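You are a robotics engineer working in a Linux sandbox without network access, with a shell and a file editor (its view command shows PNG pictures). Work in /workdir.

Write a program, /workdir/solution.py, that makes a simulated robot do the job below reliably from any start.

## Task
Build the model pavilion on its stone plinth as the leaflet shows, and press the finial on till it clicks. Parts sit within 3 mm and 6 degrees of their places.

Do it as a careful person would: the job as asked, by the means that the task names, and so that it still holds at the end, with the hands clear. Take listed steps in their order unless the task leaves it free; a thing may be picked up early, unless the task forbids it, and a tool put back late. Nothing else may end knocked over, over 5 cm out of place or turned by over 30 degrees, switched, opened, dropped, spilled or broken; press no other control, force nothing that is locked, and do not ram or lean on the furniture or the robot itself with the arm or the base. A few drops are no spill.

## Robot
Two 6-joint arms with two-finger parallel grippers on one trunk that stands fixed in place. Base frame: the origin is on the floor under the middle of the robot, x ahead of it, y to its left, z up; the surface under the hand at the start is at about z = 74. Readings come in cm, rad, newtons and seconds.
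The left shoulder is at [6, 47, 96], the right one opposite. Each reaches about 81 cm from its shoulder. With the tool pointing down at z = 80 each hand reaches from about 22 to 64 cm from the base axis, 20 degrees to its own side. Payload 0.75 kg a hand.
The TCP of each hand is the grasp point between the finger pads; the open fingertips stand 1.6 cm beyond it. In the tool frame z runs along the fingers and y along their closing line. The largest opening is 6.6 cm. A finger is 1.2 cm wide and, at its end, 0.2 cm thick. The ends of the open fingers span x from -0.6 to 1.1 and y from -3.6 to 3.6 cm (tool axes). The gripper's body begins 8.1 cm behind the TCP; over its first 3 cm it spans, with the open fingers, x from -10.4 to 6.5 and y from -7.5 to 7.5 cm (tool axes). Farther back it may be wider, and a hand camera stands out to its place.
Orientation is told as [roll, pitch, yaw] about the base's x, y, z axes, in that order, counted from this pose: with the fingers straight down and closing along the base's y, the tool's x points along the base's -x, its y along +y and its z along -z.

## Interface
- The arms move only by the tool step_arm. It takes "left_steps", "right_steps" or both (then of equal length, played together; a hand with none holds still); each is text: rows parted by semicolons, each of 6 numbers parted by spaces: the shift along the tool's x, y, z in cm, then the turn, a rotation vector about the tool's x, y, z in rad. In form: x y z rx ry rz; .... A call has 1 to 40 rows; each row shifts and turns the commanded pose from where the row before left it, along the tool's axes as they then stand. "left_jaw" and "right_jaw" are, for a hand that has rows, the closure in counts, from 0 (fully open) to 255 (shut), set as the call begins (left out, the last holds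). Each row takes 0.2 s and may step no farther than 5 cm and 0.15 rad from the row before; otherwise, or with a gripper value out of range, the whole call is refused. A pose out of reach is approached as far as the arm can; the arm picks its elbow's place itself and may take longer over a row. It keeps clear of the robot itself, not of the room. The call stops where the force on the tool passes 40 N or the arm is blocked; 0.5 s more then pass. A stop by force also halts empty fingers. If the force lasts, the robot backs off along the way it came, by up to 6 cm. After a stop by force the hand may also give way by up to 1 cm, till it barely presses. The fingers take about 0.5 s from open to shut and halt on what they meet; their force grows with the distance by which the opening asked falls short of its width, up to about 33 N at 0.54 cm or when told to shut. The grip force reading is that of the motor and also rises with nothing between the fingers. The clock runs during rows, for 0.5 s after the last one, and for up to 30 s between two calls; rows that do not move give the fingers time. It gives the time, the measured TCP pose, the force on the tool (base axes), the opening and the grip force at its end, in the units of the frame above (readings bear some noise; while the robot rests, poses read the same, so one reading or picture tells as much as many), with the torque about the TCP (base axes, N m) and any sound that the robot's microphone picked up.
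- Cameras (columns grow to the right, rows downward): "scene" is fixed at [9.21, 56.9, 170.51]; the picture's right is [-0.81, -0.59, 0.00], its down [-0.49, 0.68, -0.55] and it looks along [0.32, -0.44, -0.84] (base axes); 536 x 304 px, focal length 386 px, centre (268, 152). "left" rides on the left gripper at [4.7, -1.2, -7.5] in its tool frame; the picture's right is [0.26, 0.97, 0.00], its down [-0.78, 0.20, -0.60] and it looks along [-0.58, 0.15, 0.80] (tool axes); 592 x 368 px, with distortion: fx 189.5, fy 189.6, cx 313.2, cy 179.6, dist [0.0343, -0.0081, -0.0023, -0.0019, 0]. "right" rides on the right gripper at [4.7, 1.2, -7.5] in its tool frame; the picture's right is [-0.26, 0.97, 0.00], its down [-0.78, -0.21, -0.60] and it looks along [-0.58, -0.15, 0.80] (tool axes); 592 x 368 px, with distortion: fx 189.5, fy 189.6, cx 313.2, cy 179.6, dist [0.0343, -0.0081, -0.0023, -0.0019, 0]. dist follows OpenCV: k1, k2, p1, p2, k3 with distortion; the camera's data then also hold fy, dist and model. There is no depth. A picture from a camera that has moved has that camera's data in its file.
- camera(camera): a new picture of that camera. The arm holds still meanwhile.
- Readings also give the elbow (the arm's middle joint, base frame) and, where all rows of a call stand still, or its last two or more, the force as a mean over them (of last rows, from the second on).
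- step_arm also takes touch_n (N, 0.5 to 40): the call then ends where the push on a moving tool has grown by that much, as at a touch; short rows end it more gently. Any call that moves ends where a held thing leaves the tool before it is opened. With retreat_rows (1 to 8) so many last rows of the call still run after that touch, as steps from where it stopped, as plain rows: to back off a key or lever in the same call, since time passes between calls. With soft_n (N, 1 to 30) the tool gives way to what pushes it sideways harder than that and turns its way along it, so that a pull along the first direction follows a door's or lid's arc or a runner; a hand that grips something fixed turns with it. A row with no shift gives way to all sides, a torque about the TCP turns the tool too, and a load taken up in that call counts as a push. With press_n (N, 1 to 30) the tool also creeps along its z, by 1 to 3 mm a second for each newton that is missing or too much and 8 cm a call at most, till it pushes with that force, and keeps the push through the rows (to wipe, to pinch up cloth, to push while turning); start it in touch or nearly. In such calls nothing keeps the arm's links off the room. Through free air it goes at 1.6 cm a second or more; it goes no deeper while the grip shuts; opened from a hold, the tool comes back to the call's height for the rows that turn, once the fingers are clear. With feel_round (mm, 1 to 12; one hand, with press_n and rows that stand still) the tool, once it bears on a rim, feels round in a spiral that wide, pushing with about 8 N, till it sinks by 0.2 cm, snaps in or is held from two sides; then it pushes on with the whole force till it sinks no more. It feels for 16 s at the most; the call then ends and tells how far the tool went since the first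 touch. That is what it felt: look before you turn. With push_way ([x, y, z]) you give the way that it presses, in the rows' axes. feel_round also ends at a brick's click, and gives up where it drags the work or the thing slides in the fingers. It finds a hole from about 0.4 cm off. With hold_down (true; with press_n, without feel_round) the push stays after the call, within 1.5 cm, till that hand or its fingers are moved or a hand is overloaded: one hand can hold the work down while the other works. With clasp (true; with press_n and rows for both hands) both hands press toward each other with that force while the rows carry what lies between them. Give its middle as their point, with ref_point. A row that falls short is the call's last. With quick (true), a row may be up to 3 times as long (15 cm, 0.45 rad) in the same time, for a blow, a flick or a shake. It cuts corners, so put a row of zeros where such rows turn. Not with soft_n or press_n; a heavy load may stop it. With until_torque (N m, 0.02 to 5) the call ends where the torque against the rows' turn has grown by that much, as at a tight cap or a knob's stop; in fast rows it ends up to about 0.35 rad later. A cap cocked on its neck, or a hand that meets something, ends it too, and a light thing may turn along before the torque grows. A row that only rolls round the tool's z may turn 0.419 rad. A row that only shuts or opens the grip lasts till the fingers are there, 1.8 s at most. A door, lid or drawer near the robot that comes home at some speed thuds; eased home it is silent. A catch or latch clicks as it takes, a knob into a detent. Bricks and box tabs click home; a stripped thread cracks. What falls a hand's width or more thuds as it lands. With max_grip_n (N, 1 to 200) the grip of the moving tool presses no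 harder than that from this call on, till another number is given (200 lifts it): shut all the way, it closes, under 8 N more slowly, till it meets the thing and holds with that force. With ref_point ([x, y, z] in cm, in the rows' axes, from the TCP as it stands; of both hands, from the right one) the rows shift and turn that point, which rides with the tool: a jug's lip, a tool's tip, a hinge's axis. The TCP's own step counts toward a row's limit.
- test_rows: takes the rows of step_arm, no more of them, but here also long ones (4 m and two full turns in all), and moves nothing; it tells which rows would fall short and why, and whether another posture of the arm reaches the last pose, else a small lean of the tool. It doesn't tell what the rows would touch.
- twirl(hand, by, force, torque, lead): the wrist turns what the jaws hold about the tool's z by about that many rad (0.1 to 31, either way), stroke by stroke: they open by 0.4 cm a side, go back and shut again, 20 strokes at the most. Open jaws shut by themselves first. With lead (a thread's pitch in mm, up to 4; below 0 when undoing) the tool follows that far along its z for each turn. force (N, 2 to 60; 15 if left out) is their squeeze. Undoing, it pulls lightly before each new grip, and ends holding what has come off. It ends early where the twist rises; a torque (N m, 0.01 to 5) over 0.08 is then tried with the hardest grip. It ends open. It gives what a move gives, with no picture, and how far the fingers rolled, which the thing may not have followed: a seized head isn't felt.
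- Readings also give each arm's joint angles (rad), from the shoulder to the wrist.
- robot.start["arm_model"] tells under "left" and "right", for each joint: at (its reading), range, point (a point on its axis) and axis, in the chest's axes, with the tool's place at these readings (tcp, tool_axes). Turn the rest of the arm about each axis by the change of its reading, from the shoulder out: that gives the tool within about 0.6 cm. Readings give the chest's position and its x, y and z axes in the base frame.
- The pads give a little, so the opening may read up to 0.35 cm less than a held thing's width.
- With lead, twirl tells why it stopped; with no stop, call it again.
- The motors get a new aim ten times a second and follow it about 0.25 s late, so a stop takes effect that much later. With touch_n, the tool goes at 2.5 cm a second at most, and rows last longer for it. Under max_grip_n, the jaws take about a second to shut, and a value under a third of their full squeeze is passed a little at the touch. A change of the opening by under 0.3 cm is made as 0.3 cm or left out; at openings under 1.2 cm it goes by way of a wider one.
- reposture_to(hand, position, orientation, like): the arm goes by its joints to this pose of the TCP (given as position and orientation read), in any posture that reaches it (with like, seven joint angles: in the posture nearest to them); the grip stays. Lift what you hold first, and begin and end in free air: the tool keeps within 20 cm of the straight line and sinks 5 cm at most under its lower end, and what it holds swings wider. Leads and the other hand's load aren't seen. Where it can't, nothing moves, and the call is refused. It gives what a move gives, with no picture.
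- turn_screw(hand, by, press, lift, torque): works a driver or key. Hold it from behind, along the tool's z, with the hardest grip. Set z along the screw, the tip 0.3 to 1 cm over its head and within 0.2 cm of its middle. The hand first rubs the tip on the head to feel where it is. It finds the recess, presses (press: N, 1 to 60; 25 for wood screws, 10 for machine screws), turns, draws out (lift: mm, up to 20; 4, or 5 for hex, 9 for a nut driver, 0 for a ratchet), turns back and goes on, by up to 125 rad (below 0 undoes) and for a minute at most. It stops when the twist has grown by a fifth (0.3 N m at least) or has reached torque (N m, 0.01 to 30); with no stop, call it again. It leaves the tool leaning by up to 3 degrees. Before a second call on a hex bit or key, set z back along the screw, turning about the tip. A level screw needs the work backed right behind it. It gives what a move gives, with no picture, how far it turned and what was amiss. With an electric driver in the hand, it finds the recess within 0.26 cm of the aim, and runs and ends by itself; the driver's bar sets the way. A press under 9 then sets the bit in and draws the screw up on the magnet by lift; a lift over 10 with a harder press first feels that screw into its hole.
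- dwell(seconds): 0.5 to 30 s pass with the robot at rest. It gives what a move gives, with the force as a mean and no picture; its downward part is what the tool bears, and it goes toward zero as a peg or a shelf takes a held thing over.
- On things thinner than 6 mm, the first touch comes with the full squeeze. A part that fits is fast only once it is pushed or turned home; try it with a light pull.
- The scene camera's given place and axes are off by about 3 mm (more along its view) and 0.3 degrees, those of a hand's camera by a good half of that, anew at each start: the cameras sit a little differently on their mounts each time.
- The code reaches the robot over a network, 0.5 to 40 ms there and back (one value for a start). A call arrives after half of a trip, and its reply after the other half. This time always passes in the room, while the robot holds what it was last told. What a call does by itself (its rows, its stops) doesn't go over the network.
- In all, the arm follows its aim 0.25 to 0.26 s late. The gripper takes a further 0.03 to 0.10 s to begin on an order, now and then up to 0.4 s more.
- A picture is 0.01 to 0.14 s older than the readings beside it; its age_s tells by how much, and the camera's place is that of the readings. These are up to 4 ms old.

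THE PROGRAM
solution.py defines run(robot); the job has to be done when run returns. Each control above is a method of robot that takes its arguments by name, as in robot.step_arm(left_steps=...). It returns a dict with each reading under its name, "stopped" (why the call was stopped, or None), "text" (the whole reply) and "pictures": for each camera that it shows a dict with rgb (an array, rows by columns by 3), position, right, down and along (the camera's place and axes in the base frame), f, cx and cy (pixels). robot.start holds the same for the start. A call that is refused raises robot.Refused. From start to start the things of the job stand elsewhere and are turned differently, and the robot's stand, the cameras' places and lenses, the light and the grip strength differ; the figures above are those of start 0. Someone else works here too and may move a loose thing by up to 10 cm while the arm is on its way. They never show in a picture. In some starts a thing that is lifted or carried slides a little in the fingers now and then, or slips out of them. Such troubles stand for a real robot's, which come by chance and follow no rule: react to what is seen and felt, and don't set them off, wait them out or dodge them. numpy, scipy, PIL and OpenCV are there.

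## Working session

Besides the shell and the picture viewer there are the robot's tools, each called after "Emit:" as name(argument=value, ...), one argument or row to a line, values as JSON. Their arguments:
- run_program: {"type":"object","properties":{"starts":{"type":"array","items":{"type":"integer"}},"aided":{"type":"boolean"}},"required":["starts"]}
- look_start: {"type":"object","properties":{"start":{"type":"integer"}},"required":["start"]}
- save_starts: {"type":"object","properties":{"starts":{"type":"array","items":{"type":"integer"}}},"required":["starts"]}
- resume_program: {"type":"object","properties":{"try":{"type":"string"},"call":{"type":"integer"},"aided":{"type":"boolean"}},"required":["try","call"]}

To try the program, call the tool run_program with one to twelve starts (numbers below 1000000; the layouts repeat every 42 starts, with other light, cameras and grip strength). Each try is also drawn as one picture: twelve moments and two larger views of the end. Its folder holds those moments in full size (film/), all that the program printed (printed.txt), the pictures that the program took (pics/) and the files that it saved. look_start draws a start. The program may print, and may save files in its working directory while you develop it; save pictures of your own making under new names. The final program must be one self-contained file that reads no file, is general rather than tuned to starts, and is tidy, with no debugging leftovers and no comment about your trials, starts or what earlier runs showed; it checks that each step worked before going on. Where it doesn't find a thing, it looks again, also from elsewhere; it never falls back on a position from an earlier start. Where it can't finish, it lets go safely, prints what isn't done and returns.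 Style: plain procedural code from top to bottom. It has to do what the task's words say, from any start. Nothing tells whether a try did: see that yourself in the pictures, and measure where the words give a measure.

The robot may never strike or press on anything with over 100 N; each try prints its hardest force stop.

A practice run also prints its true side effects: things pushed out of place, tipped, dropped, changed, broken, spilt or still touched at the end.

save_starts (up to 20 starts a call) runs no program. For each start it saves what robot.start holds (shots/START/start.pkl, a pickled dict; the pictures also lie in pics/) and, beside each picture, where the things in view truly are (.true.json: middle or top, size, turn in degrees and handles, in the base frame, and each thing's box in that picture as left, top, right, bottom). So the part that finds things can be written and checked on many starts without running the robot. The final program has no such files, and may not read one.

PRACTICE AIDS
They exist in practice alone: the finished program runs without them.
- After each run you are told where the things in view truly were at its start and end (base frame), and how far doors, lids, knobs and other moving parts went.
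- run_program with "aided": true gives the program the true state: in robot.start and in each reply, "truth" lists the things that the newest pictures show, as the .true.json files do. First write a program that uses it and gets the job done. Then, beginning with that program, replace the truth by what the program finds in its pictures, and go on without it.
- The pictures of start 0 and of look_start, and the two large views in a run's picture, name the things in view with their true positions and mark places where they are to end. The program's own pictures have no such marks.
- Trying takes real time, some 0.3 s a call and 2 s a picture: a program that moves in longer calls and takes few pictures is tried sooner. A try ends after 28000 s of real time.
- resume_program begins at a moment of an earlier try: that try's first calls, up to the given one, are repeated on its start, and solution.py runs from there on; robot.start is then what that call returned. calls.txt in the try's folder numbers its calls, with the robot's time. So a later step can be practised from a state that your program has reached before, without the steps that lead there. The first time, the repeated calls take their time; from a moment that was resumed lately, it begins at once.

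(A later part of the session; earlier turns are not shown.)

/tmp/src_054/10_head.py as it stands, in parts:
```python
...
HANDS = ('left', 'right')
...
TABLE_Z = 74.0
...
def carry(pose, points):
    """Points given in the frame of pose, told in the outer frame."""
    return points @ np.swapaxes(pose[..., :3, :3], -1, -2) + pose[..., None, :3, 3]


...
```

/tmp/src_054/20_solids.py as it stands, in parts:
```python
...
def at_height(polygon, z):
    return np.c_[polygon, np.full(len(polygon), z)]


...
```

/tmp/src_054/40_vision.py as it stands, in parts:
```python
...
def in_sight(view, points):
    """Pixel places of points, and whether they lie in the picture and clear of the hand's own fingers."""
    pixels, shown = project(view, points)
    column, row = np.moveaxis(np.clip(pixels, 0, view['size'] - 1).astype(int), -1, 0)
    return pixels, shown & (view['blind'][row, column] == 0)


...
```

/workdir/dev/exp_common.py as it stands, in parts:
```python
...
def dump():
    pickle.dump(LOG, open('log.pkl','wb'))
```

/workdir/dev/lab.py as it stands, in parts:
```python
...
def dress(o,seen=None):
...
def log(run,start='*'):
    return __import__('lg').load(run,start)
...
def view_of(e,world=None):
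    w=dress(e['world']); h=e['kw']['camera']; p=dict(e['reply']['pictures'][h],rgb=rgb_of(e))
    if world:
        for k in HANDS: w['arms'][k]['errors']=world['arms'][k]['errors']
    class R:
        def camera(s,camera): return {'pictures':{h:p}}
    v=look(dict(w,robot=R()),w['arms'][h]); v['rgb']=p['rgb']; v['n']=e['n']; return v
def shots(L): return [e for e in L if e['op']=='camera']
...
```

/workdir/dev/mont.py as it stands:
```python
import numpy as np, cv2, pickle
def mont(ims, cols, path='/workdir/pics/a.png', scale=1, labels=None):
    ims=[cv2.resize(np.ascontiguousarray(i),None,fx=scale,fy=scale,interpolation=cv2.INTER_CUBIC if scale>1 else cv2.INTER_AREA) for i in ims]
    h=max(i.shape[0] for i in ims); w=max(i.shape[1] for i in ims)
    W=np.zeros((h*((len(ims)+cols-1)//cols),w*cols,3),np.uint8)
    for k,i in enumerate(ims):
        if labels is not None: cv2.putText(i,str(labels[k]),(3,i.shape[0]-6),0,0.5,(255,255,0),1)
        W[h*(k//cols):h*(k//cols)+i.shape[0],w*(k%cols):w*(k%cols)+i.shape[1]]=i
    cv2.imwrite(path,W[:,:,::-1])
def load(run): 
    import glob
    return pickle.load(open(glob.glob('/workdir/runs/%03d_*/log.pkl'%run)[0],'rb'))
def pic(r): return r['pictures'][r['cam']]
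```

```bash
cd /workdir/dev; cat lab.py; cat pl.py; cat build.sh; ls /workdir/runs/054_start570/pics | head -50
```

```text
import os; os.environ["OPENBLAS_NUM_THREADS"]=os.environ["OMP_NUM_THREADS"]="1"
import sys,glob,pickle,time,os
sys.path.insert(0,'/workdir/dev')
from mont import *
for f in sorted(glob.glob('/workdir/src/[0-9]*.py')): exec(compile(open(f).read(),f,'exec'))
np.set_printoptions(linewidth=200,suppress=True,precision=3)
def read_joints(r,h):
    T=shift(np.array(r[h+'_position'])-SHOULDER[h]); T[:3,:3]=Rotation.from_euler('xyz',r[h+'_orientation']).as_matrix()@np.diag([-1.,1,-1])
    return backward(T)
X14=pickle.load(open('/workdir/dev/X14.pkl','rb'))
def oldview(r):
    h=r['cam']; p=pic(r); arm={'hand':h,'errors':X14[h],'joints':read_joints(r['read'],h),'lens':lens(p),'drift':np.eye(4)}
    v=make_view(p,tool_pose(arm)@camera_mount(h,X14[h]),finger_mask(arm,r['read'][h+'_width'])); v['rgb']=p['rgb']; v['arm']=arm; v['blockers']=[]
    return v
def overlay(v,things,scene=None,size=(440,330),match=True,zoom=None,at=None):
    scene=scene or things
    rgb=(255*(v['light']/65535)**(1/2.2)).astype(np.uint8)
    P,ok=project(v,carry(things[0]['pose'],things[0]['shape']['points']) if at is None else at)
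    P=np.clip(P,0,v['size']); lo,hi=P.min(0)-8,P.max(0)+8; c=(lo+hi)/2; k=zoom or min(7,(np.array(size)/(hi-lo)).min())
    o=np.array(size)/2-k*c
    im=cv2.warpAffine(rgb,np.c_[k*np.eye(2),o],size,flags=cv2.INTER_CUBIC)
    for t in things:
        e=outline(v,t,scene); off,s=match_edges(v,e,3)
        for p,b,r,d,g in zip(e['pixels'],e['border'],e['rim'],off,s):
            col=((0,255,255) if b or r else (60,60,255)) if g and abs(d)<1 else ((255,0,255) if b or r else (160,160,160))
            cv2.circle(im,tuple((16*(k*p+o)).astype(int)),16,col,-1,cv2.LINE_AA,4)
    return im
def ray(v,uv):
    K=np.array([[v['focal'][0],0,v['centre'][0]],[0,v['focal'][1],v['centre'][1]],[0,0,1]])
    n=cv2.undistortPoints(np.array(uv,float).reshape(-1,1,2),K,v['distortion']).ravel()
    return unit(v['pose'][:3,:3]@np.r_[n,1])
def tri(obs):
    A=0;b=0
    for v,uv in obs:
        d=ray(v,uv); M=np.eye(3)-np.outer(d,d); A=A+M; b=b+M@v['pose'][:3,3]
    return np.linalg.solve(A,b)
def fit_shape(views,build,par,poses,extra=(),slack=(.3,.3,.02,.002,.002,.05),its=6,sd=0.3,vs=(.04,.04,.04,.002,.002,.002)):
    """joint fit of shape parameters, poses and views"""
    names=list(par); x=np.array([par[n] for n in names],float); x0=x.copy()
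    things=[{'shape':build(**par),'pose':p} for p in poses]; scene=things+list(extra)
    fit(views,[([t],np.diag(slack)) for t in things],scene,(10,6,4),vs)
    n=len(x); N=n+6*len(things)+6*len(views); tot=np.zeros(N)
    from scipy.spatial import cKDTree
    for it in range(its):
        span=[6,4,3,3,2,2,2,2,2,2][it]; sh=build(**dict(zip(names,x)))
        for t in things: t['shape']=sh
        D=[]
        key=lambda E:np.c_[E[:,:3],E[:,6:9]+E[:,9:12]]
        for k in range(n):
            E2=build(**dict(zip(names,x+1e-3*np.eye(n)[k])))['edges']; d,i=cKDTree(key(E2)).query(key(sh['edges']))
            D.append(np.where((d<0.02)[:,None],(E2[i,:3]-sh['edges'][:,:3])/1e-3,0))
        D=np.array(D); Js=[];ms=[]
        for vi,v in enumerate(views):
            for ti,t in enumerate(things):
                e=outline(v,t,scene); off,s=match_edges(v,e,span); P=e['points'][s]
                pull=np.stack([((project(v,P+0.001*a)[0]-e['pixels'][s])*e['normals'][s]).sum(1)/0.001 for a in np.eye(3)],1)
                J=np.zeros((len(P),N)); J[:,:n]=np.einsum('kij,ij->ik',D[:,e['index'][s]]@t['pose'][:3,:3].T,pull)*sd
                J[:,n+6*ti:n+6*ti+6]=np.c_[pull,np.cross(P-t['pose'][:3,3],pull)]*slack
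                o=n+6*len(things)+6*vi; J[:,o:o+6]=-np.c_[pull,np.cross(P-v['pose'][:3,3],pull)]*vs
                Js.append(J);ms.append(off[s])
        sp=.15+.15*span; J=np.vstack(Js)/sp; m=np.concatenate(ms)/sp; st=np.zeros(N)
        for soft in (6,3,2,2):
            w=1/(1+((m-J@st)/soft)**2); H=(J.T*w)@J+np.eye(N); st=np.linalg.solve(H,(J.T*w)@m-tot)
        tot+=st; x=x+st[:n]*sd
        for ti,t in enumerate(things): t['pose']=nudged(t['pose'],st[n+6*ti:n+6*ti+6]*slack)
        for vi,v in enumerate(views): o=n+6*len(things)+6*vi; v['pose']=nudged(v['pose'],st[o:o+6]*vs)
    er=np.sqrt(np.diag(np.linalg.inv(H)))[:n]*sd
    print(', '.join('%s=%.3f(%.3f)'%a for a in zip(names,x,er)),'med px %.2f'%(np.median(abs(m-J@st))*sp),'agree',[round(float(agreement(views,t,scene)),2) for t in things],things[0]['pose'][:3,3])
    return things
def place_at(x,y,z,yaw): return shift([x,y,z])@spin(Z,np.radians(yaw))

def dress(o,seen=None):
    seen=set() if seen is None else seen
    if id(o) in seen: return o
    if isinstance(o,dict):
        seen.add(id(o))
        for v in list(o.values()): dress(v,seen)
        if 'kind' in o and 'pose' in o: o['shape']=SHAPES[o['kind']]
    elif isinstance(o,(list,tuple)):
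        for v in o: dress(v,seen)
    return o
def log(run,start='*'):
    return __import__('lg').load(run,start)
def rgb_of(e): return cv2.imdecode(e['reply']['pictures'][e['kw']['camera']]['rgb'],1)
def view_of(e,world=None):
    w=dress(e['world']); h=e['kw']['camera']; p=dict(e['reply']['pictures'][h],rgb=rgb_of(e))
    if world:
        for k in HANDS: w['arms'][k]['errors']=world['arms'][k]['errors']
    class R:
        def camera(s,camera): return {'pictures':{h:p}}
    v=look(dict(w,robot=R()),w['arms'][h]); v['rgb']=p['rgb']; v['n']=e['n']; return v
def shots(L): return [e for e in L if e['op']=='camera']
def notes(L,a=0,b=1e9):
    for e in L:
        if e['op']=='note' and a<=e['n']<=b: print(e['n'],e['text'])
def note(*a): print(*a)
def resurvey(L,G):
    """runs survey again on logged pictures"""
    S=shots(L); w=dress(pickle.loads(pickle.dumps(S[0]['world']))); w['things']=[]
    S=[e for e in S if len(e['world']['things'])<3][:20]
    V=[view_of(e,w) for e in S]; first=[v for v,e in zip(V,S) if not e['world']['things']]
    keep={k:G[k] for k in ('overview','views_around','park')}
    G['overview']=lambda *a:list(first); G['park']=lambda *a:None
    G['views_around']=lambda w,arm,*a:[v for v in V[len(first):] if v['hand']==arm['hand']]
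    ok=survey(w,0); G.update(keep)
    return ok,w,V
G=globals()
def eul(T): return Rotation.from_matrix(T[:3,:3]).as_euler('xyz',True)
def surveyed(st):
    w,V=dress(pickle.load(open('/workdir/dev/sv%d.pkl'%st,'rb')))
    for v in V:
        n=colours_in(v)
        v.update(light=n['light'],maps=n['maps'],blind=v['blind'])
    return w,V
SV=[14,3,11,31,38,35,22]
def layout(st): 
    w=dress(pickle.load(open('/workdir/dev/layouts.pkl','rb'))[st])
    for a in w['arms'].values(): a['joints']=DRAWN_IN.copy()
    w['plinth']['seen']=UPRIGHT; w['front']=min(carry(t['pose'],t['shape']['points'])[:,0].min() for t in w['things'])
    return w
if os.path.exists('/workdir/pics/a.png'): os.remove('/workdir/pics/a.png')

MM=np.array([10,10,10,1000,1000,1000])
def upgrade(w):
    rack=[t for t in w['things'] if t['kind']=='rack']
    for t in w['things']:
        if 'site' in t: continue
        if 'place' in t: t['site']='plinth'
        elif t['kind']=='rack': t.update(site='rack',place=UPRIGHT)
        elif rack and not among(t,[a['held'] for a in w['arms'].values()]):
            for k,p in IN_RACK:
                if k==t['kind'] and length((rack[0]['pose']@p-t['pose'])[:3,3])<1: t.update(site='rack',place=p)
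    return w
def replayed(L,n,count=2):
    """the world before the measurement whose first picture is call n, with a robot that gives its pictures"""
    S=[e for e in shots(L) if e['n']>=n][:count]; w=fixed_places(upgrade(dress(pickle.loads(pickle.dumps(S[-1]["world"])))))
    P={e['kw']['camera']:dict(e['reply']['pictures'][e['kw']['camera']],rgb=rgb_of(e)) for e in S}
    class R:
        def camera(s,camera): return {'pictures':P}
    w['robot']=R(); return w,[w['arms'][e['kw']['camera']] for e in S]
def fixed_places(w):
    for t in w['things']:
        if t.get('site')=='plinth' and t['kind'] in ('large roof','lantern','small roof'):
            t['place']=t['place'].copy(); t['place'][2,3]={'large roof':11.9,'lantern':16.3,'small roof':19.4}[t['kind']]
    return w
def spied(f,*a):
    V=[]; _l=G['look']
    def look(w,a):
        v=_l(w,a); V.append(v); return v
    G['look']=look
    try: r=f(*a)
    finally: G['look']=_l
    return r,V
def truths(e,word): return [t for t in e['reply'].get('truth',[]) if word in str(t.get('name') or t.get('thing'))]
"""pl.py FOLDER t0 t1 : list calls;  pl.py FOLDER n n n ... (>=3) : montage of the pictures at these calls"""
import sys,glob,json,numpy as np,cv2
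d='/workdir/runs/'+sys.argv[1]; C=[l.split() for l in open(d+'/calls.txt')]
P=sorted((p for p in glob.glob(d+'/pics/*.png') if '/000_' not in p),key=lambda p:int(p.split('/')[-1].split('_')[0]))
cam=dict(zip([int(c[0]) for c in C if c[3]=='camera'],P)); a=list(map(int,sys.argv[2:]))
if len(a)==2:
    s='';t0=None
    for c,b in zip(C[1:],C):
        if a[0]<=float(c[1])<=a[1]:
            if c[3]=='camera':
                p=cam[int(c[0])]; j=json.load(open(p[:-3]+'json')); print(c[0],c[1],s,p.split('_')[-1][0].upper(),np.round(j['position']).astype(int)); s=''
            else: s+=c[3][0]+'%.0f '%(float(c[1])-float(b[1]))
else:
    T=[]
    for n in a:
        im=cv2.resize(cv2.imread(cam[n]),(360,224),interpolation=cv2.INTER_AREA); cv2.putText(im,'%d %s'%(n,cam[n].split('_')[-1][0]),(4,216),0,.6,(0,255,255),2); T.append(im)
    T+=[0*T[0]]*(-len(T)%4); cv2.imwrite('/workdir/pics/a.png',np.vstack([np.hstack(T[k:k+4]) for k in range(0,len(T),4)]))
#!/bin/bash
# build.sh [extra files]: development build; build.sh final: clean build
cd /workdir
if [ "$1" = final ]; then cat src/[0-9]*.py | grep -Ev '^ *note\(' | sed -e :a -e '/^\n*$/{$d;N;ba' -e '}' > solution.py; else cat src/[0-9]*.py dev/tail.py "$@" > solution.py; fi
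python3 -c "exec(open('solution.py').read())" && wc -l solution.py
000_left.json
000_left.png
000_right.json
000_right.png
000_scene.json
000_scene.png
006_left.json
006_left.png
010_left.json
010_left.png
014_left.json
014_left.png
017_left.json
017_left.png
021_left.json
021_left.png
027_right.json
027_right.png
031_right.json
031_right.png
035_right.json
035_right.png
038_right.json
038_right.png
042_right.json
042_right.png
049_left.json
049_left.png
052_left.json
052_left.png
056_left.json
056_left.png
059_left.json
059_left.png
063_left.json
063_left.png
069_right.json
069_right.png
073_right.json
073_right.png
077_right.json
077_right.png
080_right.json
080_right.png
084_right.json
084_right.png
091_left.json
091_left.png
094_left.json
094_left.png
```

```bash
cd /workdir/dev; grep camera ../runs/054_start570/calls.txt | head -12 | awk '{print $1}' | xargs python3 pl.py 054_start570; ls -la /workdir/pics/a.png
```

```text
-rw-r--r-- 1 agent agent 1515411 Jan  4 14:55 /workdir/pics/a.png
```

View /workdir/pics/a.png

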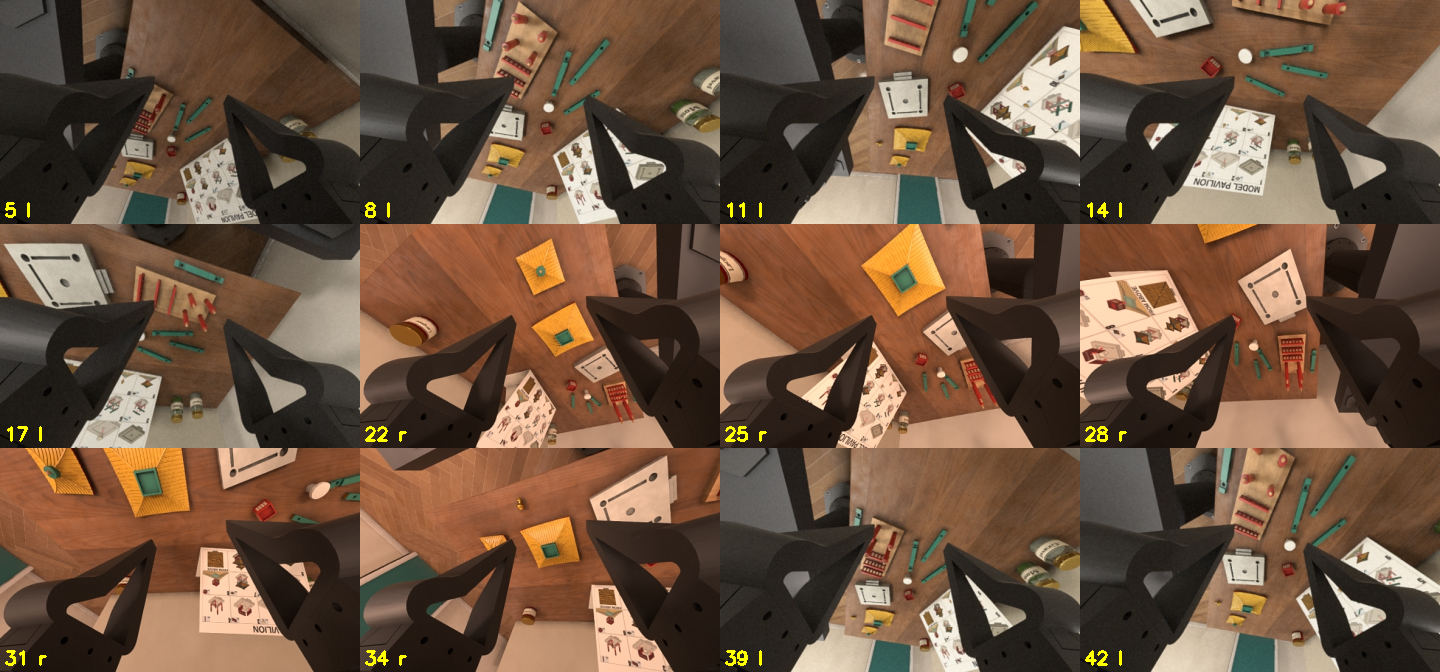

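```bash
cd /workdir; cat src/40_vision*
```

```text
# ---------------------------------------------------------------- pictures

def project(view, points):
    """Pixel places of points, and whether they lie in the picture."""
    local = (points - view['pose'][:3, 3]) @ view['pose'][:3, :3]
    depth = np.maximum(local[..., 2], 0.2)
    x, y = local[..., 0] / depth, local[..., 1] / depth
    k1, k2, p1, p2 = view['distortion'][:4]
    spread = np.minimum(x * x + y * y, 4.0)
    gain = 1 + k1 * spread + k2 * spread ** 2
    near_x, near_y = np.clip(x, -2, 2), np.clip(y, -2, 2)
    bent = np.stack([x * gain + 2 * p1 * near_x * near_y + p2 * (spread + 2 * near_x ** 2),
                     y * gain + 2 * p2 * near_x * near_y + p1 * (spread + 2 * near_y ** 2)], -1)
    pixels = bent * view['focal'] + view['centre']
    return pixels, (local[..., 2] > 1) & ((pixels > 2) & (pixels < view['size'] - 3)).all(-1)


def sample(image, pixels):
    """The image, from 0 to 1, at a two-dimensional array of pixel places."""
    values = cv2.remap(image, pixels.astype(np.float32), None, cv2.INTER_LINEAR, borderMode=cv2.BORDER_REPLICATE)
    return values / np.float32(np.iinfo(image.dtype).max)


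def lens(picture):
    return {'focal': np.array([picture['f'], picture.get('fy', picture['f'])]),
            'centre': np.array([picture['cx'], picture['cy']]) - 0.5,
            'distortion': np.array(picture.get('dist', np.zeros(5))),
            'size': np.array(picture['rgb'].shape[1::-1])}


def silhouette(view, things):
    """The pixels that these things cover, and a little more."""
    mask = np.zeros(view['size'][::-1], np.uint8)
    for thing in things:
        for body in thing['shape']['solids']:
            points = carry(thing['pose'], body['points'])
            if ((points - view['pose'][:3, 3]) @ view['pose'][:3, 2]).max() > 1:
                cv2.fillConvexPoly(mask, cv2.convexHull(project(view, points)[0].round().astype(np.int32)), 255)
    return cv2.dilate(mask, np.ones((7, 7), np.uint8))


def colours_in(picture):
    """A picture in linear light, with a map for each colour of how much each pixel has it."""
    light = (picture['rgb'].astype(np.float32) / 255) ** 2.2
    red, green, blue = np.moveaxis(np.log(cv2.GaussianBlur(light, (0, 0), 0.6) + 0.002), -1, 0)
    warm, golden = red - green, green - blue
    wood = (warm > 0.45) & (warm < 1.1) & (np.abs(golden - warm) < 0.3)
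    level, cast = np.median([green[wood], (golden - warm)[wood]], 1) if wood.sum() > 2000 else (np.log(0.1), 0)
    bright = green - level
    maps = [ramp(warm - 0.5 * golden, 0.65, 1.15),
            ramp(-warm, 0.1, 0.6) * ramp(golden, -0.15, 0.1),
            ramp(golden - 0.5 * warm, 0.7, 1.15) * ramp(warm, -0.15, 0.05),
            ramp(-warm, -0.5, -0.3) * ramp(warm, -0.45, -0.25) * ramp(-golden, -1.0, -0.75) * ramp(bright, -0.3, 0.5),
            ramp(warm, 0.2, 0.35) * ramp(-warm, -1.2, -0.9) * ramp(warm - golden, -0.8, -0.5) * ramp(bright, 0.1, 0.7),
            ramp(golden - warm - cast, 0.15, 0.85) * ramp(warm, -0.15, 0.0)]
    return {'light': np.uint16(light * 65535), 'maps': np.uint8(np.array(maps) * 255)}


def in_sight(view, points):
    """Pixel places of points, and whether they lie in the picture and clear of the hand's own fingers."""
    pixels, shown = project(view, points)
    column, row = np.moveaxis(np.clip(pixels, 0, view['size'] - 1).astype(int), -1, 0)
    return pixels, shown & (view['blind'][row, column] == 0)


def first_hits(eye, points, things):
    """For rays from eye to points: how far along they first meet a thing (1 at the point), and its colour."""
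    reach, colour = np.full(len(points), np.inf), np.full(len(points), -1)
    ways = unit(points - eye)
    for thing in things:
        middle = middle_of(thing) - eye
        near = np.flatnonzero(middle @ middle - np.maximum(ways @ middle, 0) ** 2 < thing['shape']['radius'] ** 2)
        if len(near) == 0:
            continue
        start = (eye - thing['pose'][:3, 3]) @ thing['pose'][:3, :3]
        rays = (points[near] - eye) @ thing['pose'][:3, :3]
        for body in thing['shape']['solids']:
            slope = rays @ body['faces'][:, :3].T + 1e-12
            crossing = -(body['faces'][:, :3] @ start + body['faces'][:, 3]) / slope
            enter = np.where(slope < 0, crossing, 0).max(1)
            hit = (enter < np.where(slope > 0, crossing, np.inf).min(1)) & (enter < reach[near])
            reach[near[hit]] = enter[hit]
            colour[near[hit]] = COLOURS.index(body['colour'])
    return reach, colour


def outline(view, thing, scene):
    """The samples of a thing's edges that this view should show, with their outward normals in the picture."""
    edges, pose, eye = thing['shape']['edges'], thing['pose'], view['pose'][:3, 3]
    points = carry(pose, edges[:, :3])
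    along, face_a, face_b = (edges[:, k:k + 3] @ pose[:3, :3].T for k in (3, 6, 9))
    sort, colour = edges[:, 12].astype(int), edges[:, 13].astype(int)
    toward, distance = unit(eye - points), length(eye - points)
    front_a, front_b = dot(toward, face_a), dot(toward, face_b)
    border = (sort != RIM) & (front_a * front_b < 0)
    glossy = (sort == CREASE) & (np.maximum(front_a, front_b) < 0.3)
    pixels, shown = in_sight(view, points)
    shown &= border | ((sort == RIM) & (front_a > 0.25)) | ((sort == CREASE) & (np.minimum(front_a, front_b) > 0.2))
    keep = np.flatnonzero(shown)
    zoom = np.maximum(7 / distance[keep], 1)
    scale = zoom * distance[keep] / view['focal'][0]
    outward = np.where((sort == RIM)[:, None], face_b, face_a + face_b)[keep]
    across = unit(np.cross(along[keep], toward[keep]))
    step = across * np.where(dot(across, outward) < 0, -scale, scale)[:, None]
    reach, met = first_hits(eye, np.vstack([points[keep] + k * step for k in (-1, 0.3, 2.5)]), scene + view['blockers'])
    gap = (reach - 1).reshape(3, -1) * distance[keep]
    own, _, beyond = met.reshape(3, -1)
    free = (gap.min(0) > -0.5 - 8 * scale) & (gap[1] > -0.05 - 1.5 * scale) & (own == colour[keep])
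    tangent = unit(project(view, points[keep] + 0.01 * along[keep])[0] - pixels[keep])
    normals = np.c_[tangent[:, 1], -tangent[:, 0]]
    normals *= np.sign(dot(project(view, points[keep] + step)[0] - pixels[keep], normals))[:, None]
    found = {'points': points[keep], 'pixels': pixels[keep], 'normals': normals, 'zoom': zoom, 'colour': colour[keep],
             'rim': sort[keep] == RIM, 'border': border[keep] & (beyond != colour[keep]),
             'faint': border[keep] & (beyond == colour[keep]) & (gap[2] > 0.3),
             'rough': (edges[keep, 14] + 0.1 * glossy[keep]) / scale, 'index': keep}
    return {name: values[free] for name, values in found.items()}


def match_edges(view, edges, span):
    """Looks up to span pixels to both sides of each edge sample; gives the offsets and which are sound."""
    count = len(edges['pixels'])
    if count == 0 or span == 0:
        return np.zeros(count), edges['border'] | edges['rim'] | edges['faint']
    steps = np.arange(-span - 4, span + 4.01, 0.5)
    places = edges['pixels'][:, None] + edges['normals'][:, None] * np.outer(edges['zoom'], steps)[..., None]
    sideways = (edges['normals'][:, ::-1] * [0.8, -0.8])[:, None]
    light = sum(sample(view['light'], places + k * sideways) for k in (-1, 0, 1)) / 3
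    member = np.stack([sample(colour_map, places) for colour_map in view['maps']])[edges['colour'], np.arange(count)]
    shade = np.log(light.sum(2) + 0.01)
    member, shade = cv2.blur(member, (3, 1)), cv2.blur(shade, (3, 1))
    inner, outer = np.roll(member, 3, 1), np.roll(member, -3, 1)
    darker = np.roll(shade, 3, 1) - np.roll(shade, -3, 1)
    crease = 2 * np.minimum(np.abs(darker), 0.45) * np.minimum(inner, outer) * (edges['faint'][:, None] | (span <= 3))
    score = np.where(edges['border'][:, None], inner - outer,
                     np.where(edges['rim'][:, None], np.tanh(1.5 * darker) * (0.5 + inner / 2), crease))
    score = score * (np.abs(steps) <= span + 0.5) * (sample(view['blind'], places) < 0.5)
    best = (score - 0.2 * np.abs(steps) / span).argmax(1)
    rows = np.arange(count)
    contrast = light[rows, np.maximum(best - 4, 0)] - light[rows, np.minimum(best + 4, len(steps) - 1)]
    slope = ((np.roll(light, 1, 1) - np.roll(light, -1, 1)) * contrast[:, None]).sum(2)
    shiny = edges['border'] & (edges['colour'] == COLOURS.index('gold'))
    slope[shiny] = -np.gradient(member, axis=1)[shiny]
    slope = cv2.GaussianBlur(slope, (5, 1), 1.0)
    peak = np.where(np.abs(np.arange(len(steps)) - best[:, None]) <= 3, slope, -np.inf).argmax(1)
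    peak = np.clip(peak, 1, len(steps) - 2)
    before, top, after = slope[rows, peak - 1], slope[rows, peak], slope[rows, peak + 1]
    offsets = steps[peak] + 0.25 * np.clip((before - after) / np.minimum(before - 2 * top + after, -1e-12), -2, 2)
    return offsets, (score[rows, best] > 0.3) & (top >= np.maximum(before, after))


def leverage(view, edges, origin):
    """By how many pixels each edge sample moves outward with a step of its thing about origin, and of the view."""
    points = edges['points']
    moved = project(view, points + 0.001 * np.eye(3)[:, None])[0] - edges['pixels']
    pull = (dot(moved, edges['normals']) / edges['zoom']).T / 0.001
    return np.c_[pull, np.cross(points - origin, pull), -pull, np.cross(view['pose'][:3, 3] - points, pull)]


def evidence(edges, rows, weight):
    """The normal matrix of these rows, less what a common shift or swelling of the edges would explain."""
    common = np.c_[0.1 * edges['normals'], 0.3 * edges['border'], 0.3 * edges['rim']]
    shared = (common.T * weight) @ rows
    return (rows.T * weight) @ rows - shared.T @ np.linalg.solve((common.T * weight) @ common + np.eye(4), shared)


def slack_at(slack, offset):
    """The same slack, told for a point that lies at offset."""
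    return np.r_[slack[:3] + np.cross(slack[3:].T, offset).T, slack[3:]]


def freedom(thing, groups, point):
    """How the step of a thing about point follows from the steps of all groups, in units of their slack."""
    return np.hstack([slack_at(slack, point - members[0]['pose'][:3, 3]) if among(thing, members) else 0 * slack
                      for members, slack in groups])


def members_of(groups):
    return list({id(thing): thing for members, _ in groups for thing in members}.values())


def fit(views, groups, scene, spans, view_slack, start=0.0):
    """Moves rigid groups of things, and the views, till the things' edges lie on those in the pictures.

    A group is (things, slack): slack is a 6 x 6 matrix whose columns are the steps by which the group
    may be off, about the origin of its first thing. view_slack tells the same of each camera as six figures.
    The search begins at the steps in start. Gives the steps taken, in units of their slack, and their
    information matrix; a span of 0 only foretells it.
    """
    things = members_of(groups)
    groups = groups + [([view], np.diag(row)) for view, row in zip(views, np.broadcast_to(view_slack, (len(views), 6)))]
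    first = [mover['pose'] for mover in things + views]
    freedoms = [freedom(mover, groups, pose[:3, 3]) for mover, pose in zip(things + views, first)]

    def move(steps):
        for mover, pose, free in zip(things + views, first, freedoms):
            mover['pose'] = nudged(pose, free @ steps)
        return steps

    total = move(np.zeros(6 * len(groups)) + start)
    for span in spans:
        blocks = []
        for (v, view), (t, thing) in itertools.product(enumerate(views, len(things)), enumerate(things)):
            edges = outline(view, thing, scene)
            offsets, sound = match_edges(view, edges, span)
            if sound.any():
                free = np.r_[freedoms[t], freedoms[v]]
                index = np.flatnonzero(free.any(0))
                blocks.append((edges, np.c_[leverage(view, edges, thing['pose'][:3, 3]) @ free[:, index], offsets],
                               sound / ((0.15 + 0.15 * (span or 2)) ** 2 + edges['rough'] ** 2), np.r_[index, -1]))
        step = np.zeros(len(total))
        for softness in (6, 3, 2, 1.5, 1.5) if span else (1,):
            normal = np.zeros((len(total) + 1,) * 2)
            for edges, rows, weight, index in blocks:
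                miss = rows @ np.r_[step, -1][index]
                softened = weight / (1 + weight * (miss / softness) ** 2) ** 2
                normal[np.ix_(index, index)] += evidence(edges, rows, softened)
            step = np.linalg.solve(normal[:-1, :-1] + np.eye(len(total)), normal[:-1, -1] - total)
        total = move(total + step)
    return total.reshape(-1, 6), normal[:-1, :-1]


def tally(views, things, scene):
    """How many samples of these things' borders and rims the views show where they should be, and of how many."""
    good = count = 0
    for view, thing in itertools.product(views, things):
        edges = outline(view, thing, scene)
        offsets, sound = match_edges(view, edges, 3)
        tan = edges['colour'] == COLOURS.index('tan')
        telling = (edges['border'] + edges['rim'] + 0.3 * edges['faint']) / (1 + 5 * tan)
        good += telling @ (sound & (np.abs(offsets) < 1 + edges['rough']))
        count += telling.sum()
    return good, count


def agreement(views, thing, scene, least=12):
    """The share of a thing's outline, of least samples or more, that the views show where it should be."""
    good, count = tally(views, [thing], scene)
    return good / max(count, least)
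```

```bash
cd /workdir/dev; grep -n "colours_in\|'maps'\|'light'" ../src/*.py; grep -n "def look" -A22 ../src/50_motion*; grep -n "COLOURS" ../src/[123]0*; cat ../src/90_run*; cat lg.py; ls ../runs | wc -l; ls ../shots | wc -l
```

```text
../src/40_vision.py:42:def colours_in(picture):
../src/40_vision.py:56:    return {'light': np.uint16(light * 65535), 'maps': np.uint8(np.array(maps) * 255)}
../src/40_vision.py:127:    light = sum(sample(view['light'], places + k * sideways) for k in (-1, 0, 1)) / 3
../src/40_vision.py:128:    member = np.stack([sample(colour_map, places) for colour_map in view['maps']])[edges['colour'], np.arange(count)]
../src/50_motion.py:325:    return view_from(world, arm, arm['joints']) | colours_in(picture)
../src/60_search.py:18:    total = np.zeros((len(views[0]['maps']), *map(len, axes)), np.float32)
../src/60_search.py:30:            total[..., level] += np.stack([sample(colour_map, pixels) for colour_map in view['maps']]) * weight
../src/60_search.py:117:        shade = cv2.GaussianBlur(np.log(view['light'].sum(2, np.float32) + 650), (0, 0), 1.2)
../src/60_search.py:154:        total += sample(view['maps'][COLOURS.index(main_colour(kind))], pixels[None])[0] @ weight
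323:def look(world, arm):
324-    picture = world['robot'].camera(camera=arm['hand'])['pictures'][arm['hand']]
325-    return view_from(world, arm, arm['joints']) | colours_in(picture)
326-
327-
328-def vantages(world, arm, target, near, far, things):
329-    """Postures in which an open hand is clear of things, and its camera sees target from between near and far."""
330-    draw = world['random'].uniform([-2, 0, -2.2, -0.5, -0.6, near], [2, 1.6, 2.2, 0.5, -0.35, far], (1200, 6))
331-    heading, tilt, twist, across, down, distance = draw.T
332-    toward = target - SHOULDER[arm['hand']]
333-    tools = spin(Z, np.arctan2(toward[1], toward[0]) + heading) @ spin(Y, np.pi - tilt) @ spin(Z, twist)
334-    rays = unit(np.c_[across, down, np.ones(len(draw))]) * distance[:, None]
335-    tools[:, :3, 3] = target - carry(tools @ CAMERA_MOUNT[arm['hand']], rays[:, None])[:, 0]
336-    joints = joints_for(arm, tools[(tools @ CAMERA_MOUNT[arm['hand']])[:, 2, 3] - target[2] > 0.35 * distance])
337-    joints = joints[strain(joints) < 1.2]
338-    return joints[arm_room(dict(arm, width=WIDE_OPEN), joints, things, 3) > 2.5]
339-
340-
../src/20_solids.py:3:COLOURS = ('red', 'green', 'yellow', 'stone', 'tan', 'gold', 'black')
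../src/20_solids.py:24:                  sort, COLOURS.index(colour), rough] for k in range(count)]
def open_slots(world, steps):
    """The slots of these steps that are still to be filled, in the leaflet's order and the far ones of each first."""
    base = world['plinth']['pose']
    shoulder = min(SHOULDER.values(), key=lambda point: length(point - base[:3, 3]))
    return [slot for step in steps
            for slot in sorted(step, key=lambda slot: -length((base @ slot['place'])[:3, 3] - shoulder))
            if not any(np.allclose(thing['place'], slot['place']) for thing in on_site(world, 'plinth'))]


def effort(world, pose):
    """What the whole job would cost, were the plinth in this pose."""
    plinth, total = dict(world['plinth'], pose=pose), 0
    world = dict(world, plinth=plinth, things=[plinth] + without(world['things'], world['plinth']))
    for slot in open_slots(world, STEPS):
        goal, parts = pose @ slot['place'], loose_parts(world, slot['kind'])
        if parts:
            plan = plan_for(world, parts, goal, 0)
            total += min(plan['cost'], 20)
            world['things'] = without(world['things'], plan['part'])
        world['things'].append(dict(make_thing(slot['kind'], goal), site='plinth', place=slot['place']))
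    return total


def within_reach(world, pose):
    """Whether the arms would reach every slot with a little to spare, were the plinth in this pose."""
    return all(any(np.isfinite(place_costs(arm, slot['kind'], shift(0.8 * X) @ pose @ slot['place'],
                                           grasps_of(slot['kind']), [ROOM])).any() for arm in world['arms'].values())
               for step in STEPS for slot in step)


def shift_wanted(world, pose):
    """How to shift the plinth from this pose: a little if that makes the job much easier, and more only if it must."""
    ways = unit((list(SHOULDER.values()) - pose[:3, 3]) * [1, 1, 0])
    for options in np.outer([0, -3.5], X), *(distance * ways for distance in (4.2, 5.5, 7, 9, 12)):
        options = [step for step in options if within_reach(world, shift(step) @ pose)]
        if options:
            return min(options, key=lambda step: effort(world, shift(step) @ pose) + 6 * step.any())
    return np.zeros(3)


def draw_nearer(world):
    """Draws the plinth toward the robot as far as is wanted, and weighs that anew if it turns up elsewhere."""
    plinth, pulled = world['plinth'], np.zeros(3)
    wanted = shift_wanted(world, plinth['pose'])
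    for hand in HANDS * 3:
        if not among(plinth, world['things']) and seek(world, plinth):
            wanted = shift_wanted(world, shift(-pulled) @ plinth['pose'])
        way = unit((SHOULDER[hand] - plinth['pose'][:3, 3]) * [1, 1, 0])
        if among(plinth, world['things']) and (wanted - pulled) @ way > 0.8:
            pulled += pull_plinth(world, world['arms'][hand], way, min((wanted - pulled) @ way, 4.2))


def look_over(world, kinds):
    """Measures the pavilion from all sides, and parts of these kinds more freely; gives those not seen in their places.

    Once covered, beams and lantern show poorly, and are told by the roofs that rest on them.
    """
    base, parts = world['plinth'], on_site(world, 'plinth')[1:]
    if not parts:
        return []
    views, amiss = close_views(world, (middle_of(base) + middle_of(parts[-1])) / 2, 20, 28), []
    fit(views, site_groups(world, 'plinth'), world['things'], NEAR_SPANS[2:], 4 * VIEW_SLACK)

    def share_of(part):
        good, count = tally(views, [part], world['things'])
        return (good + 10) / (count + 10)

    for part in parts:
        fresh, share, pose = part['kind'] in kinds, share_of(part), part['pose']
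        if fresh:
            fit(views, [([part], LET_GO)], world['things'], NEAR_SPANS[1:], np.zeros(6))
            if share_of(part) < share + 0.05:
                part['pose'] = pose
        offset = inverse(base['pose']) @ part['pose'] - part['place']
        if part['kind'] not in ('table', 'railing'):
            part['seen'] = part['place'] + offset
        lift = np.abs(carry(offset, part['shape']['points'])[:, 2]).max() * fresh
        note('  inspect', part['kind'], share, 10 * offset[:3, 3], 10 * lift)
        showing = fresh or part['kind'] not in ('beam', 'lantern')
        if showing and (share < 0.3 or max(length(offset[:3, 3]), lift) > HOME):
            amiss.append(part)
    return amiss


def reopen(world, part):
    """Frees a seated part's slot again, and the slots over it, if a closer search shows where the part is."""
    lose(world, part)
    if seek(world, part):
        for thing in on_site(world, 'plinth'):
            if thing is part or thing['place'][2, 3] > part['place'][2, 3] + 1:
                del thing['site']
    else:
        world['lost'], world['things'] = without(world['lost'], part), world['things'] + [part]


def make_world(robot):
    arms = {hand: {'hand': hand, 'errors': np.zeros(18), 'drift': np.eye(4), 'sag': np.zeros(6), 'held': None,
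                   'lag': USUAL_LAG, 'doubt': (0.3 * USUAL_LAG[:, None, None]) ** 2 * np.eye(2),
                   'grip': None, 'lens': lens(robot.start['pictures'][hand])} for hand in HANDS}
    world = {'robot': robot, 'arms': arms, 'things': [], 'lost': [], 'doubts': 0, 'random': np.random.default_rng(0)}
    take_readings(world, robot.start)
    for arm in arms.values():
        arm['command'] = forward(arm['joints'])
    return world


def build(world):
    """Builds as far as it can; gives what is not seen in place.

    A storey is looked over when it is done, and when one of its parts will not go in. Nothing more is put on
    a pavilion whose lower storeys are mostly out of place.
    """
    for thing in world['lost']:
        seek(world, thing)
    draw_nearer(world)
    for steps in STEPS[:3], STEPS[3:5], *([step] for step in STEPS[5:]):
        kinds, repairs = [step[0]['kind'] for step in steps], 0
        for attempt in range(6):
            all(fill(world, slot, attempt) for slot in open_slots(world, steps))
            amiss, world['doubts'] = look_over(world, kinds), 0
            if sum(part['kind'] not in kinds for part in amiss) > 4:
                return amiss + open_slots(world, STEPS)
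            faulty = [part for part in amiss if part['kind'] in kinds and repairs < 2]
            repairs += bool(faulty)
            for part in faulty:
                reopen(world, part)
            if not open_slots(world, steps):
                break
            if among(world['plinth'], world['things']) and not within_reach(world, world['plinth']['pose']):
                draw_nearer(world)
        else:
            return amiss + open_slots(world, STEPS)
    return amiss


def withdraw(world):
    """Empties the hands and takes them clear of the work."""
    for arm in world['arms'].values():
        if arm['held']:
            with contextlib.suppress(Slipped):
                set_aside(world, arm)
    for arm in world['arms'].values():
        with contextlib.suppress(Slipped):
            park(world, arm)


def run(robot):
    world = make_world(robot)
    try:
        if any(survey(world, offset) for offset in (0, 0.15, -0.12)):
            left = [each['kind'] for each in build(world)]
            print('Not done. Not seen in place: ' + ', '.join(left) if left else 'The pavilion is built.')
        else:
            print('Not done: the plinth, the leaflet or the rack was not found, so nothing has been built.')
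    except (robot.Refused, Slipped, ValueError, IndexError) as error:
        seated, wanted = len(on_site(world, 'plinth')[1:]), sum(map(len, STEPS))
        print(f'Not done: the work broke off ({error!r}) with {seated} of {wanted} parts in place.')
    withdraw(world)


import glob,pickle
def load(run,st):
    d='/workdir/runs/%03d_start%s/'%(int(run),st); parts=sorted(glob.glob(d+'log.part*')) or [d+'log.pkl']
    return pickle.loads(b''.join(open(p,'rb').read() for p in parts))
279
40
```

```bash
cd /workdir/dev; cat > /tmp/c1.py <<'E'
exec(open('lab.py').read())
L=log(54,570); S=shots(L)
T=[]
for e in [S[2],S[7],S[9]]:
    v=view_of(e)
    row=[v['rgb']]+[np.dstack([m]*3) for m in v['maps'][[0,1,2,3]]]
    T.append(np.hstack([cv2.resize(r,(296,184),interpolation=cv2.INTER_AREA) for r in row]))
cv2.imwrite('/workdir/pics/a.png',np.vstack(T)[...,::-1])
E
python3 /tmp/c1.py
```

```text
(no output)
```

View /workdir/pics/a.png

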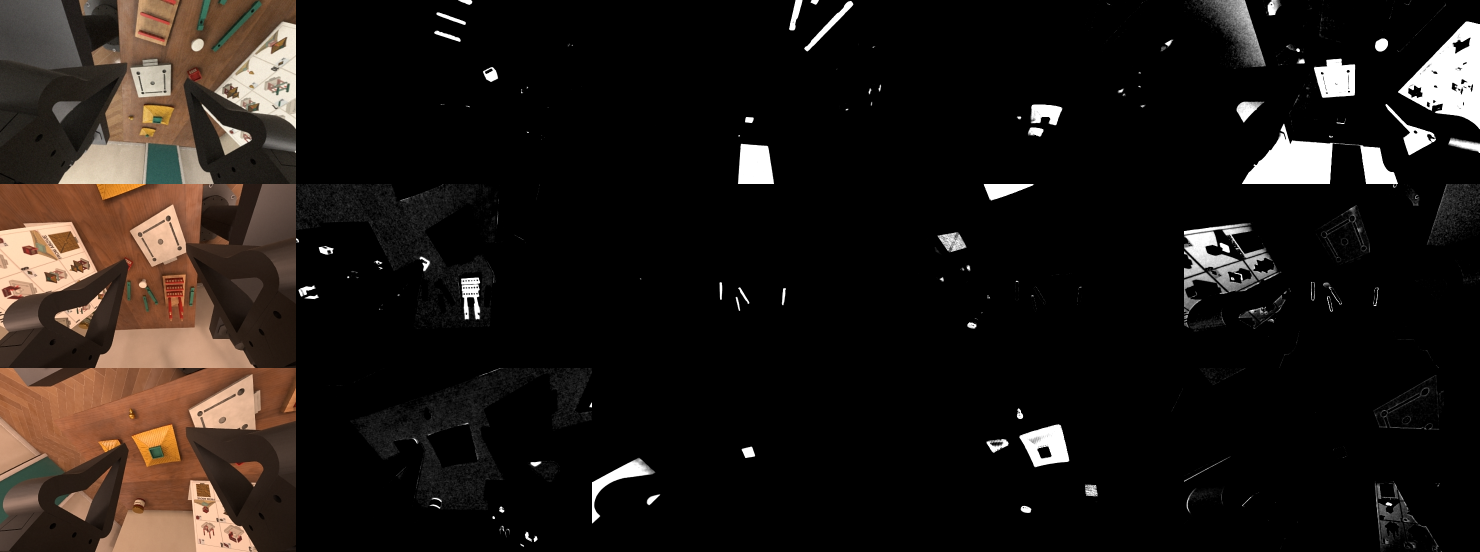

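```bash
cd /workdir/dev; cat > /tmp/c2.py <<'E'
exec(open('lab.py').read())
import re
out={}
part=int(sys.argv[1])
D=sorted(d for d in glob.glob('/workdir/runs/0[345]*') if glob.glob(d+'/log.p*') and int(d.split('/')[-1][:3])>=36)
for d in D[part::2]:
    run,st=map(int,re.findall(r'\d+',d.split('/')[-1]))
    try: S=shots(log(run,st))
    except Exception as x: print(d,x); continue
    pl=None
    for e in S[20:24]:
        w=e['world']
        if w.get('plinth'): pl=dress(w)['plinth']; break
    rows=[]
    for e in S[:20]:
        try: v=view_of(e)
        except Exception as x: break
        lg=np.log(cv2.GaussianBlur((v['rgb'].astype(np.float32)/255)**2.2,(0,0),0.6)+0.002)
        def med(P):
            px,ok=in_sight(v,P); px=px[ok].astype(int)
            if len(px)<30: return np.full(4,np.nan)
            c=lg[px[:,1],px[:,0]]; return np.r_[np.median(np.c_[c[:,0]-c[:,1],c[:,1]-c[:,2],c[:,1]],0),len(px)]
        wood=med(at_height(np.mgrid[20:55:1,-50:50:1].reshape(2,-1).T,TABLE_Z))
        stone=med(carry(pl['pose'],at_height(np.mgrid[-4:4:.5,-4:4:.5].reshape(2,-1).T,2.4))) if pl else np.full(4,np.nan)
        rows.append(np.r_[HANDS.index(v['hand']),wood,stone])
    out[run,st]=np.array(rows)
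pickle.dump(out,open('/tmp/cast%d.pkl'%part,'wb'))
E
time (python3 /tmp/c2.py 0 & python3 /tmp/c2.py 1; wait)
cat > /tmp/c3.py <<'E'
import pickle,numpy as np,warnings
warnings.simplefilter('ignore')
np.set_printoptions(linewidth=200,suppress=True,precision=2)
O=pickle.load(open('/tmp/cast0.pkl','rb'))|pickle.load(open('/tmp/cast1.pkl','rb'))
seen={}
for (run,st),R in sorted(O.items()):
    if len(R)<20: continue
    for h in (0,1):
        a=R[:10][R[:10,0]==h]; b=R[R[:,0]==h]
        seen[st,h]=np.r_[run,st,h,np.nanmedian(a[:,1:4],0),np.nanmedian(b[:,5:8],0),np.nanstd(b[:,5:7],0)]
A=np.array(list(seen.values())); A=A[A[:,3].argsort()]
print(len(A)); print(A[:6]); print(A[-8:])
print('mean',np.nanmean(A[:,3:],0),'sd',np.nanstd(A[:,3:],0))
D=A[:,6:9]-A[:,3:6]; print('stone-wood',np.nanmean(D,0),np.nanstd(D,0),np.nanmin(D,0),np.nanmax(D,0))
print(O[54,570][:10]); print(O[54,548])
E
python3 /tmp/c3.py
```

```text
230
[[ 45.   155.     1.     0.42   0.74  -2.23  -0.13   0.25  -0.74   0.     0.  ]
 [ 37.    52.     1.     0.43   0.54  -2.41  -0.13   0.1   -0.89   0.03   0.02]
 [ 46.   165.     0.     0.44   0.7   -1.86  -0.11   0.23  -0.37   0.     0.01]
 [ 52.   421.     0.     0.46   0.46  -1.94  -0.04   0.09  -0.48   0.     0.01]
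 [ 41.   115.     0.     0.48   0.42  -1.51  -0.02   0.05  -0.31   0.01   0.03]
 [ 47.   170.     0.     0.48   0.57  -1.93   0.     0.19  -0.67   0.01   0.01]]
[[ 47.   187.     0.     0.79   0.95  -2.24   0.2    0.49  -0.81   0.04   0.08]
 [ 45.   150.     1.     0.8    0.93  -2.31   0.2    0.43  -0.73   0.     0.01]
 [ 36.    19.     1.     0.8    0.81  -2.73   0.17   0.32  -1.15   0.     0.02]
 [ 53.   470.     0.     0.81   0.66  -2.43   0.24   0.25  -0.42   0.01   0.01]
 [ 38.    73.     0.     0.82   0.77  -2.62   0.27   0.39  -1.27   0.01   0.01]
 [ 42.   137.     1.     0.83   0.8   -2.49   0.23   0.33  -0.96   0.01   0.01]
 [ 41.   102.     1.     0.91   0.82  -2.23   0.3    0.35  -0.89   0.18   0.14]
 [ 54.   570.     1.     1.1    0.93  -2.21    nan    nan    nan    nan    nan]]
mean [ 0.65  0.69 -2.11  0.08  0.25 -0.71  0.02  0.02] sd [0.09 0.1  0.3  0.08 0.08 0.34 0.07 0.03]
stone-wood [-0.56 -0.44  1.39] [0.06 0.06 0.28] [-0.65 -0.57 -0.95] [-0.06 -0.12  2.  ]
[[   0.      0.61    0.6    -2.48 2019.       nan     nan     nan     nan]
 [   0.      0.57    0.63   -1.93 1773.       nan     nan     nan     nan]
 [   0.      0.58    0.6    -1.72 2231.       nan     nan     nan     nan]
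 [   0.      0.76    0.78   -2.29  875.       nan     nan     nan     nan]
 [   0.      0.7     0.75   -2.52 1646.       nan     nan     nan     nan]
 [   1.      1.07    0.9    -2.21 2075.       nan     nan     nan     nan]
 [   1.      1.07    0.94   -2.19 1759.       nan     nan     nan     nan]
 [   1.      1.14    0.93   -2.58 2196.       nan     nan     nan     nan]
 [   1.      1.14    1.04   -2.43  883.       nan     nan     nan     nan]
 [   1.      1.1     0.91   -2.17 1635.       nan     nan     nan     nan]]
[[   0.      0.59    0.61   -1.38 2004.      0.01    0.2    -0.02  256.  ]
 [   0.      0.6     0.62   -1.48 1781.      0.09    0.22   -0.16  256.  ]
 [   0.      0.57    0.63   -1.16 2230.      0.07    0.23   -0.07  256.  ]
 [   0.      0.73    0.77   -1.57  881.      0.06    0.23   -0.07  256.  ]
 [   0.      0.72    0.76   -1.57 1636.       nan     nan     nan     nan]
 [   1.      0.63    0.69   -1.54 2072.      0.1     0.29   -0.57  256.  ]
 [   1.      0.65    0.73   -1.71 1756.      0.1     0.27   -0.33  256.  ]
 [   1.      0.71    0.73   -2.05 2207.      0.09    0.26   -0.51  256.  ]
 [   1.      0.67    0.75   -1.8   865.      0.1     0.27   -0.33  256.  ]
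 [   1.      0.68    0.76   -1.86 1637.       nan     nan     nan     nan]
 [   1.      0.63    0.67   -1.8  1766.      0.1     0.27   -0.48  250.  ]
 [   1.      0.64    0.7    -2.   1851.      0.09    0.26   -0.5   256.  ]
 [   1.      0.68    0.73   -1.81  720.      0.1     0.27   -0.41  256.  ]
 [   1.      0.62    0.68   -1.97 1143.      0.1     0.27   -0.53  256.  ]
 [   1.      0.68    0.73   -1.87  848.      0.08    0.25   -0.2   256.  ]
 [   0.      0.68    0.7    -1.46  948.      0.11    0.26   -0.17  256.  ]
 [   0.      0.7     0.74   -1.69 1058.      0.1     0.24   -0.15  239.  ]
 [   0.      0.51    0.6    -1.02 1115.      0.1     0.24   -0.15  256.  ]
 [   0.      0.48    0.7    -1.48  647.      0.1     0.24   -0.17  256.  ]
 [   0.      0.49    0.53   -1.04 1987.      0.03    0.21   -0.03  256.  ]]
real	0m39.042s
user	1m3.160s
sys	0m10.209s
```

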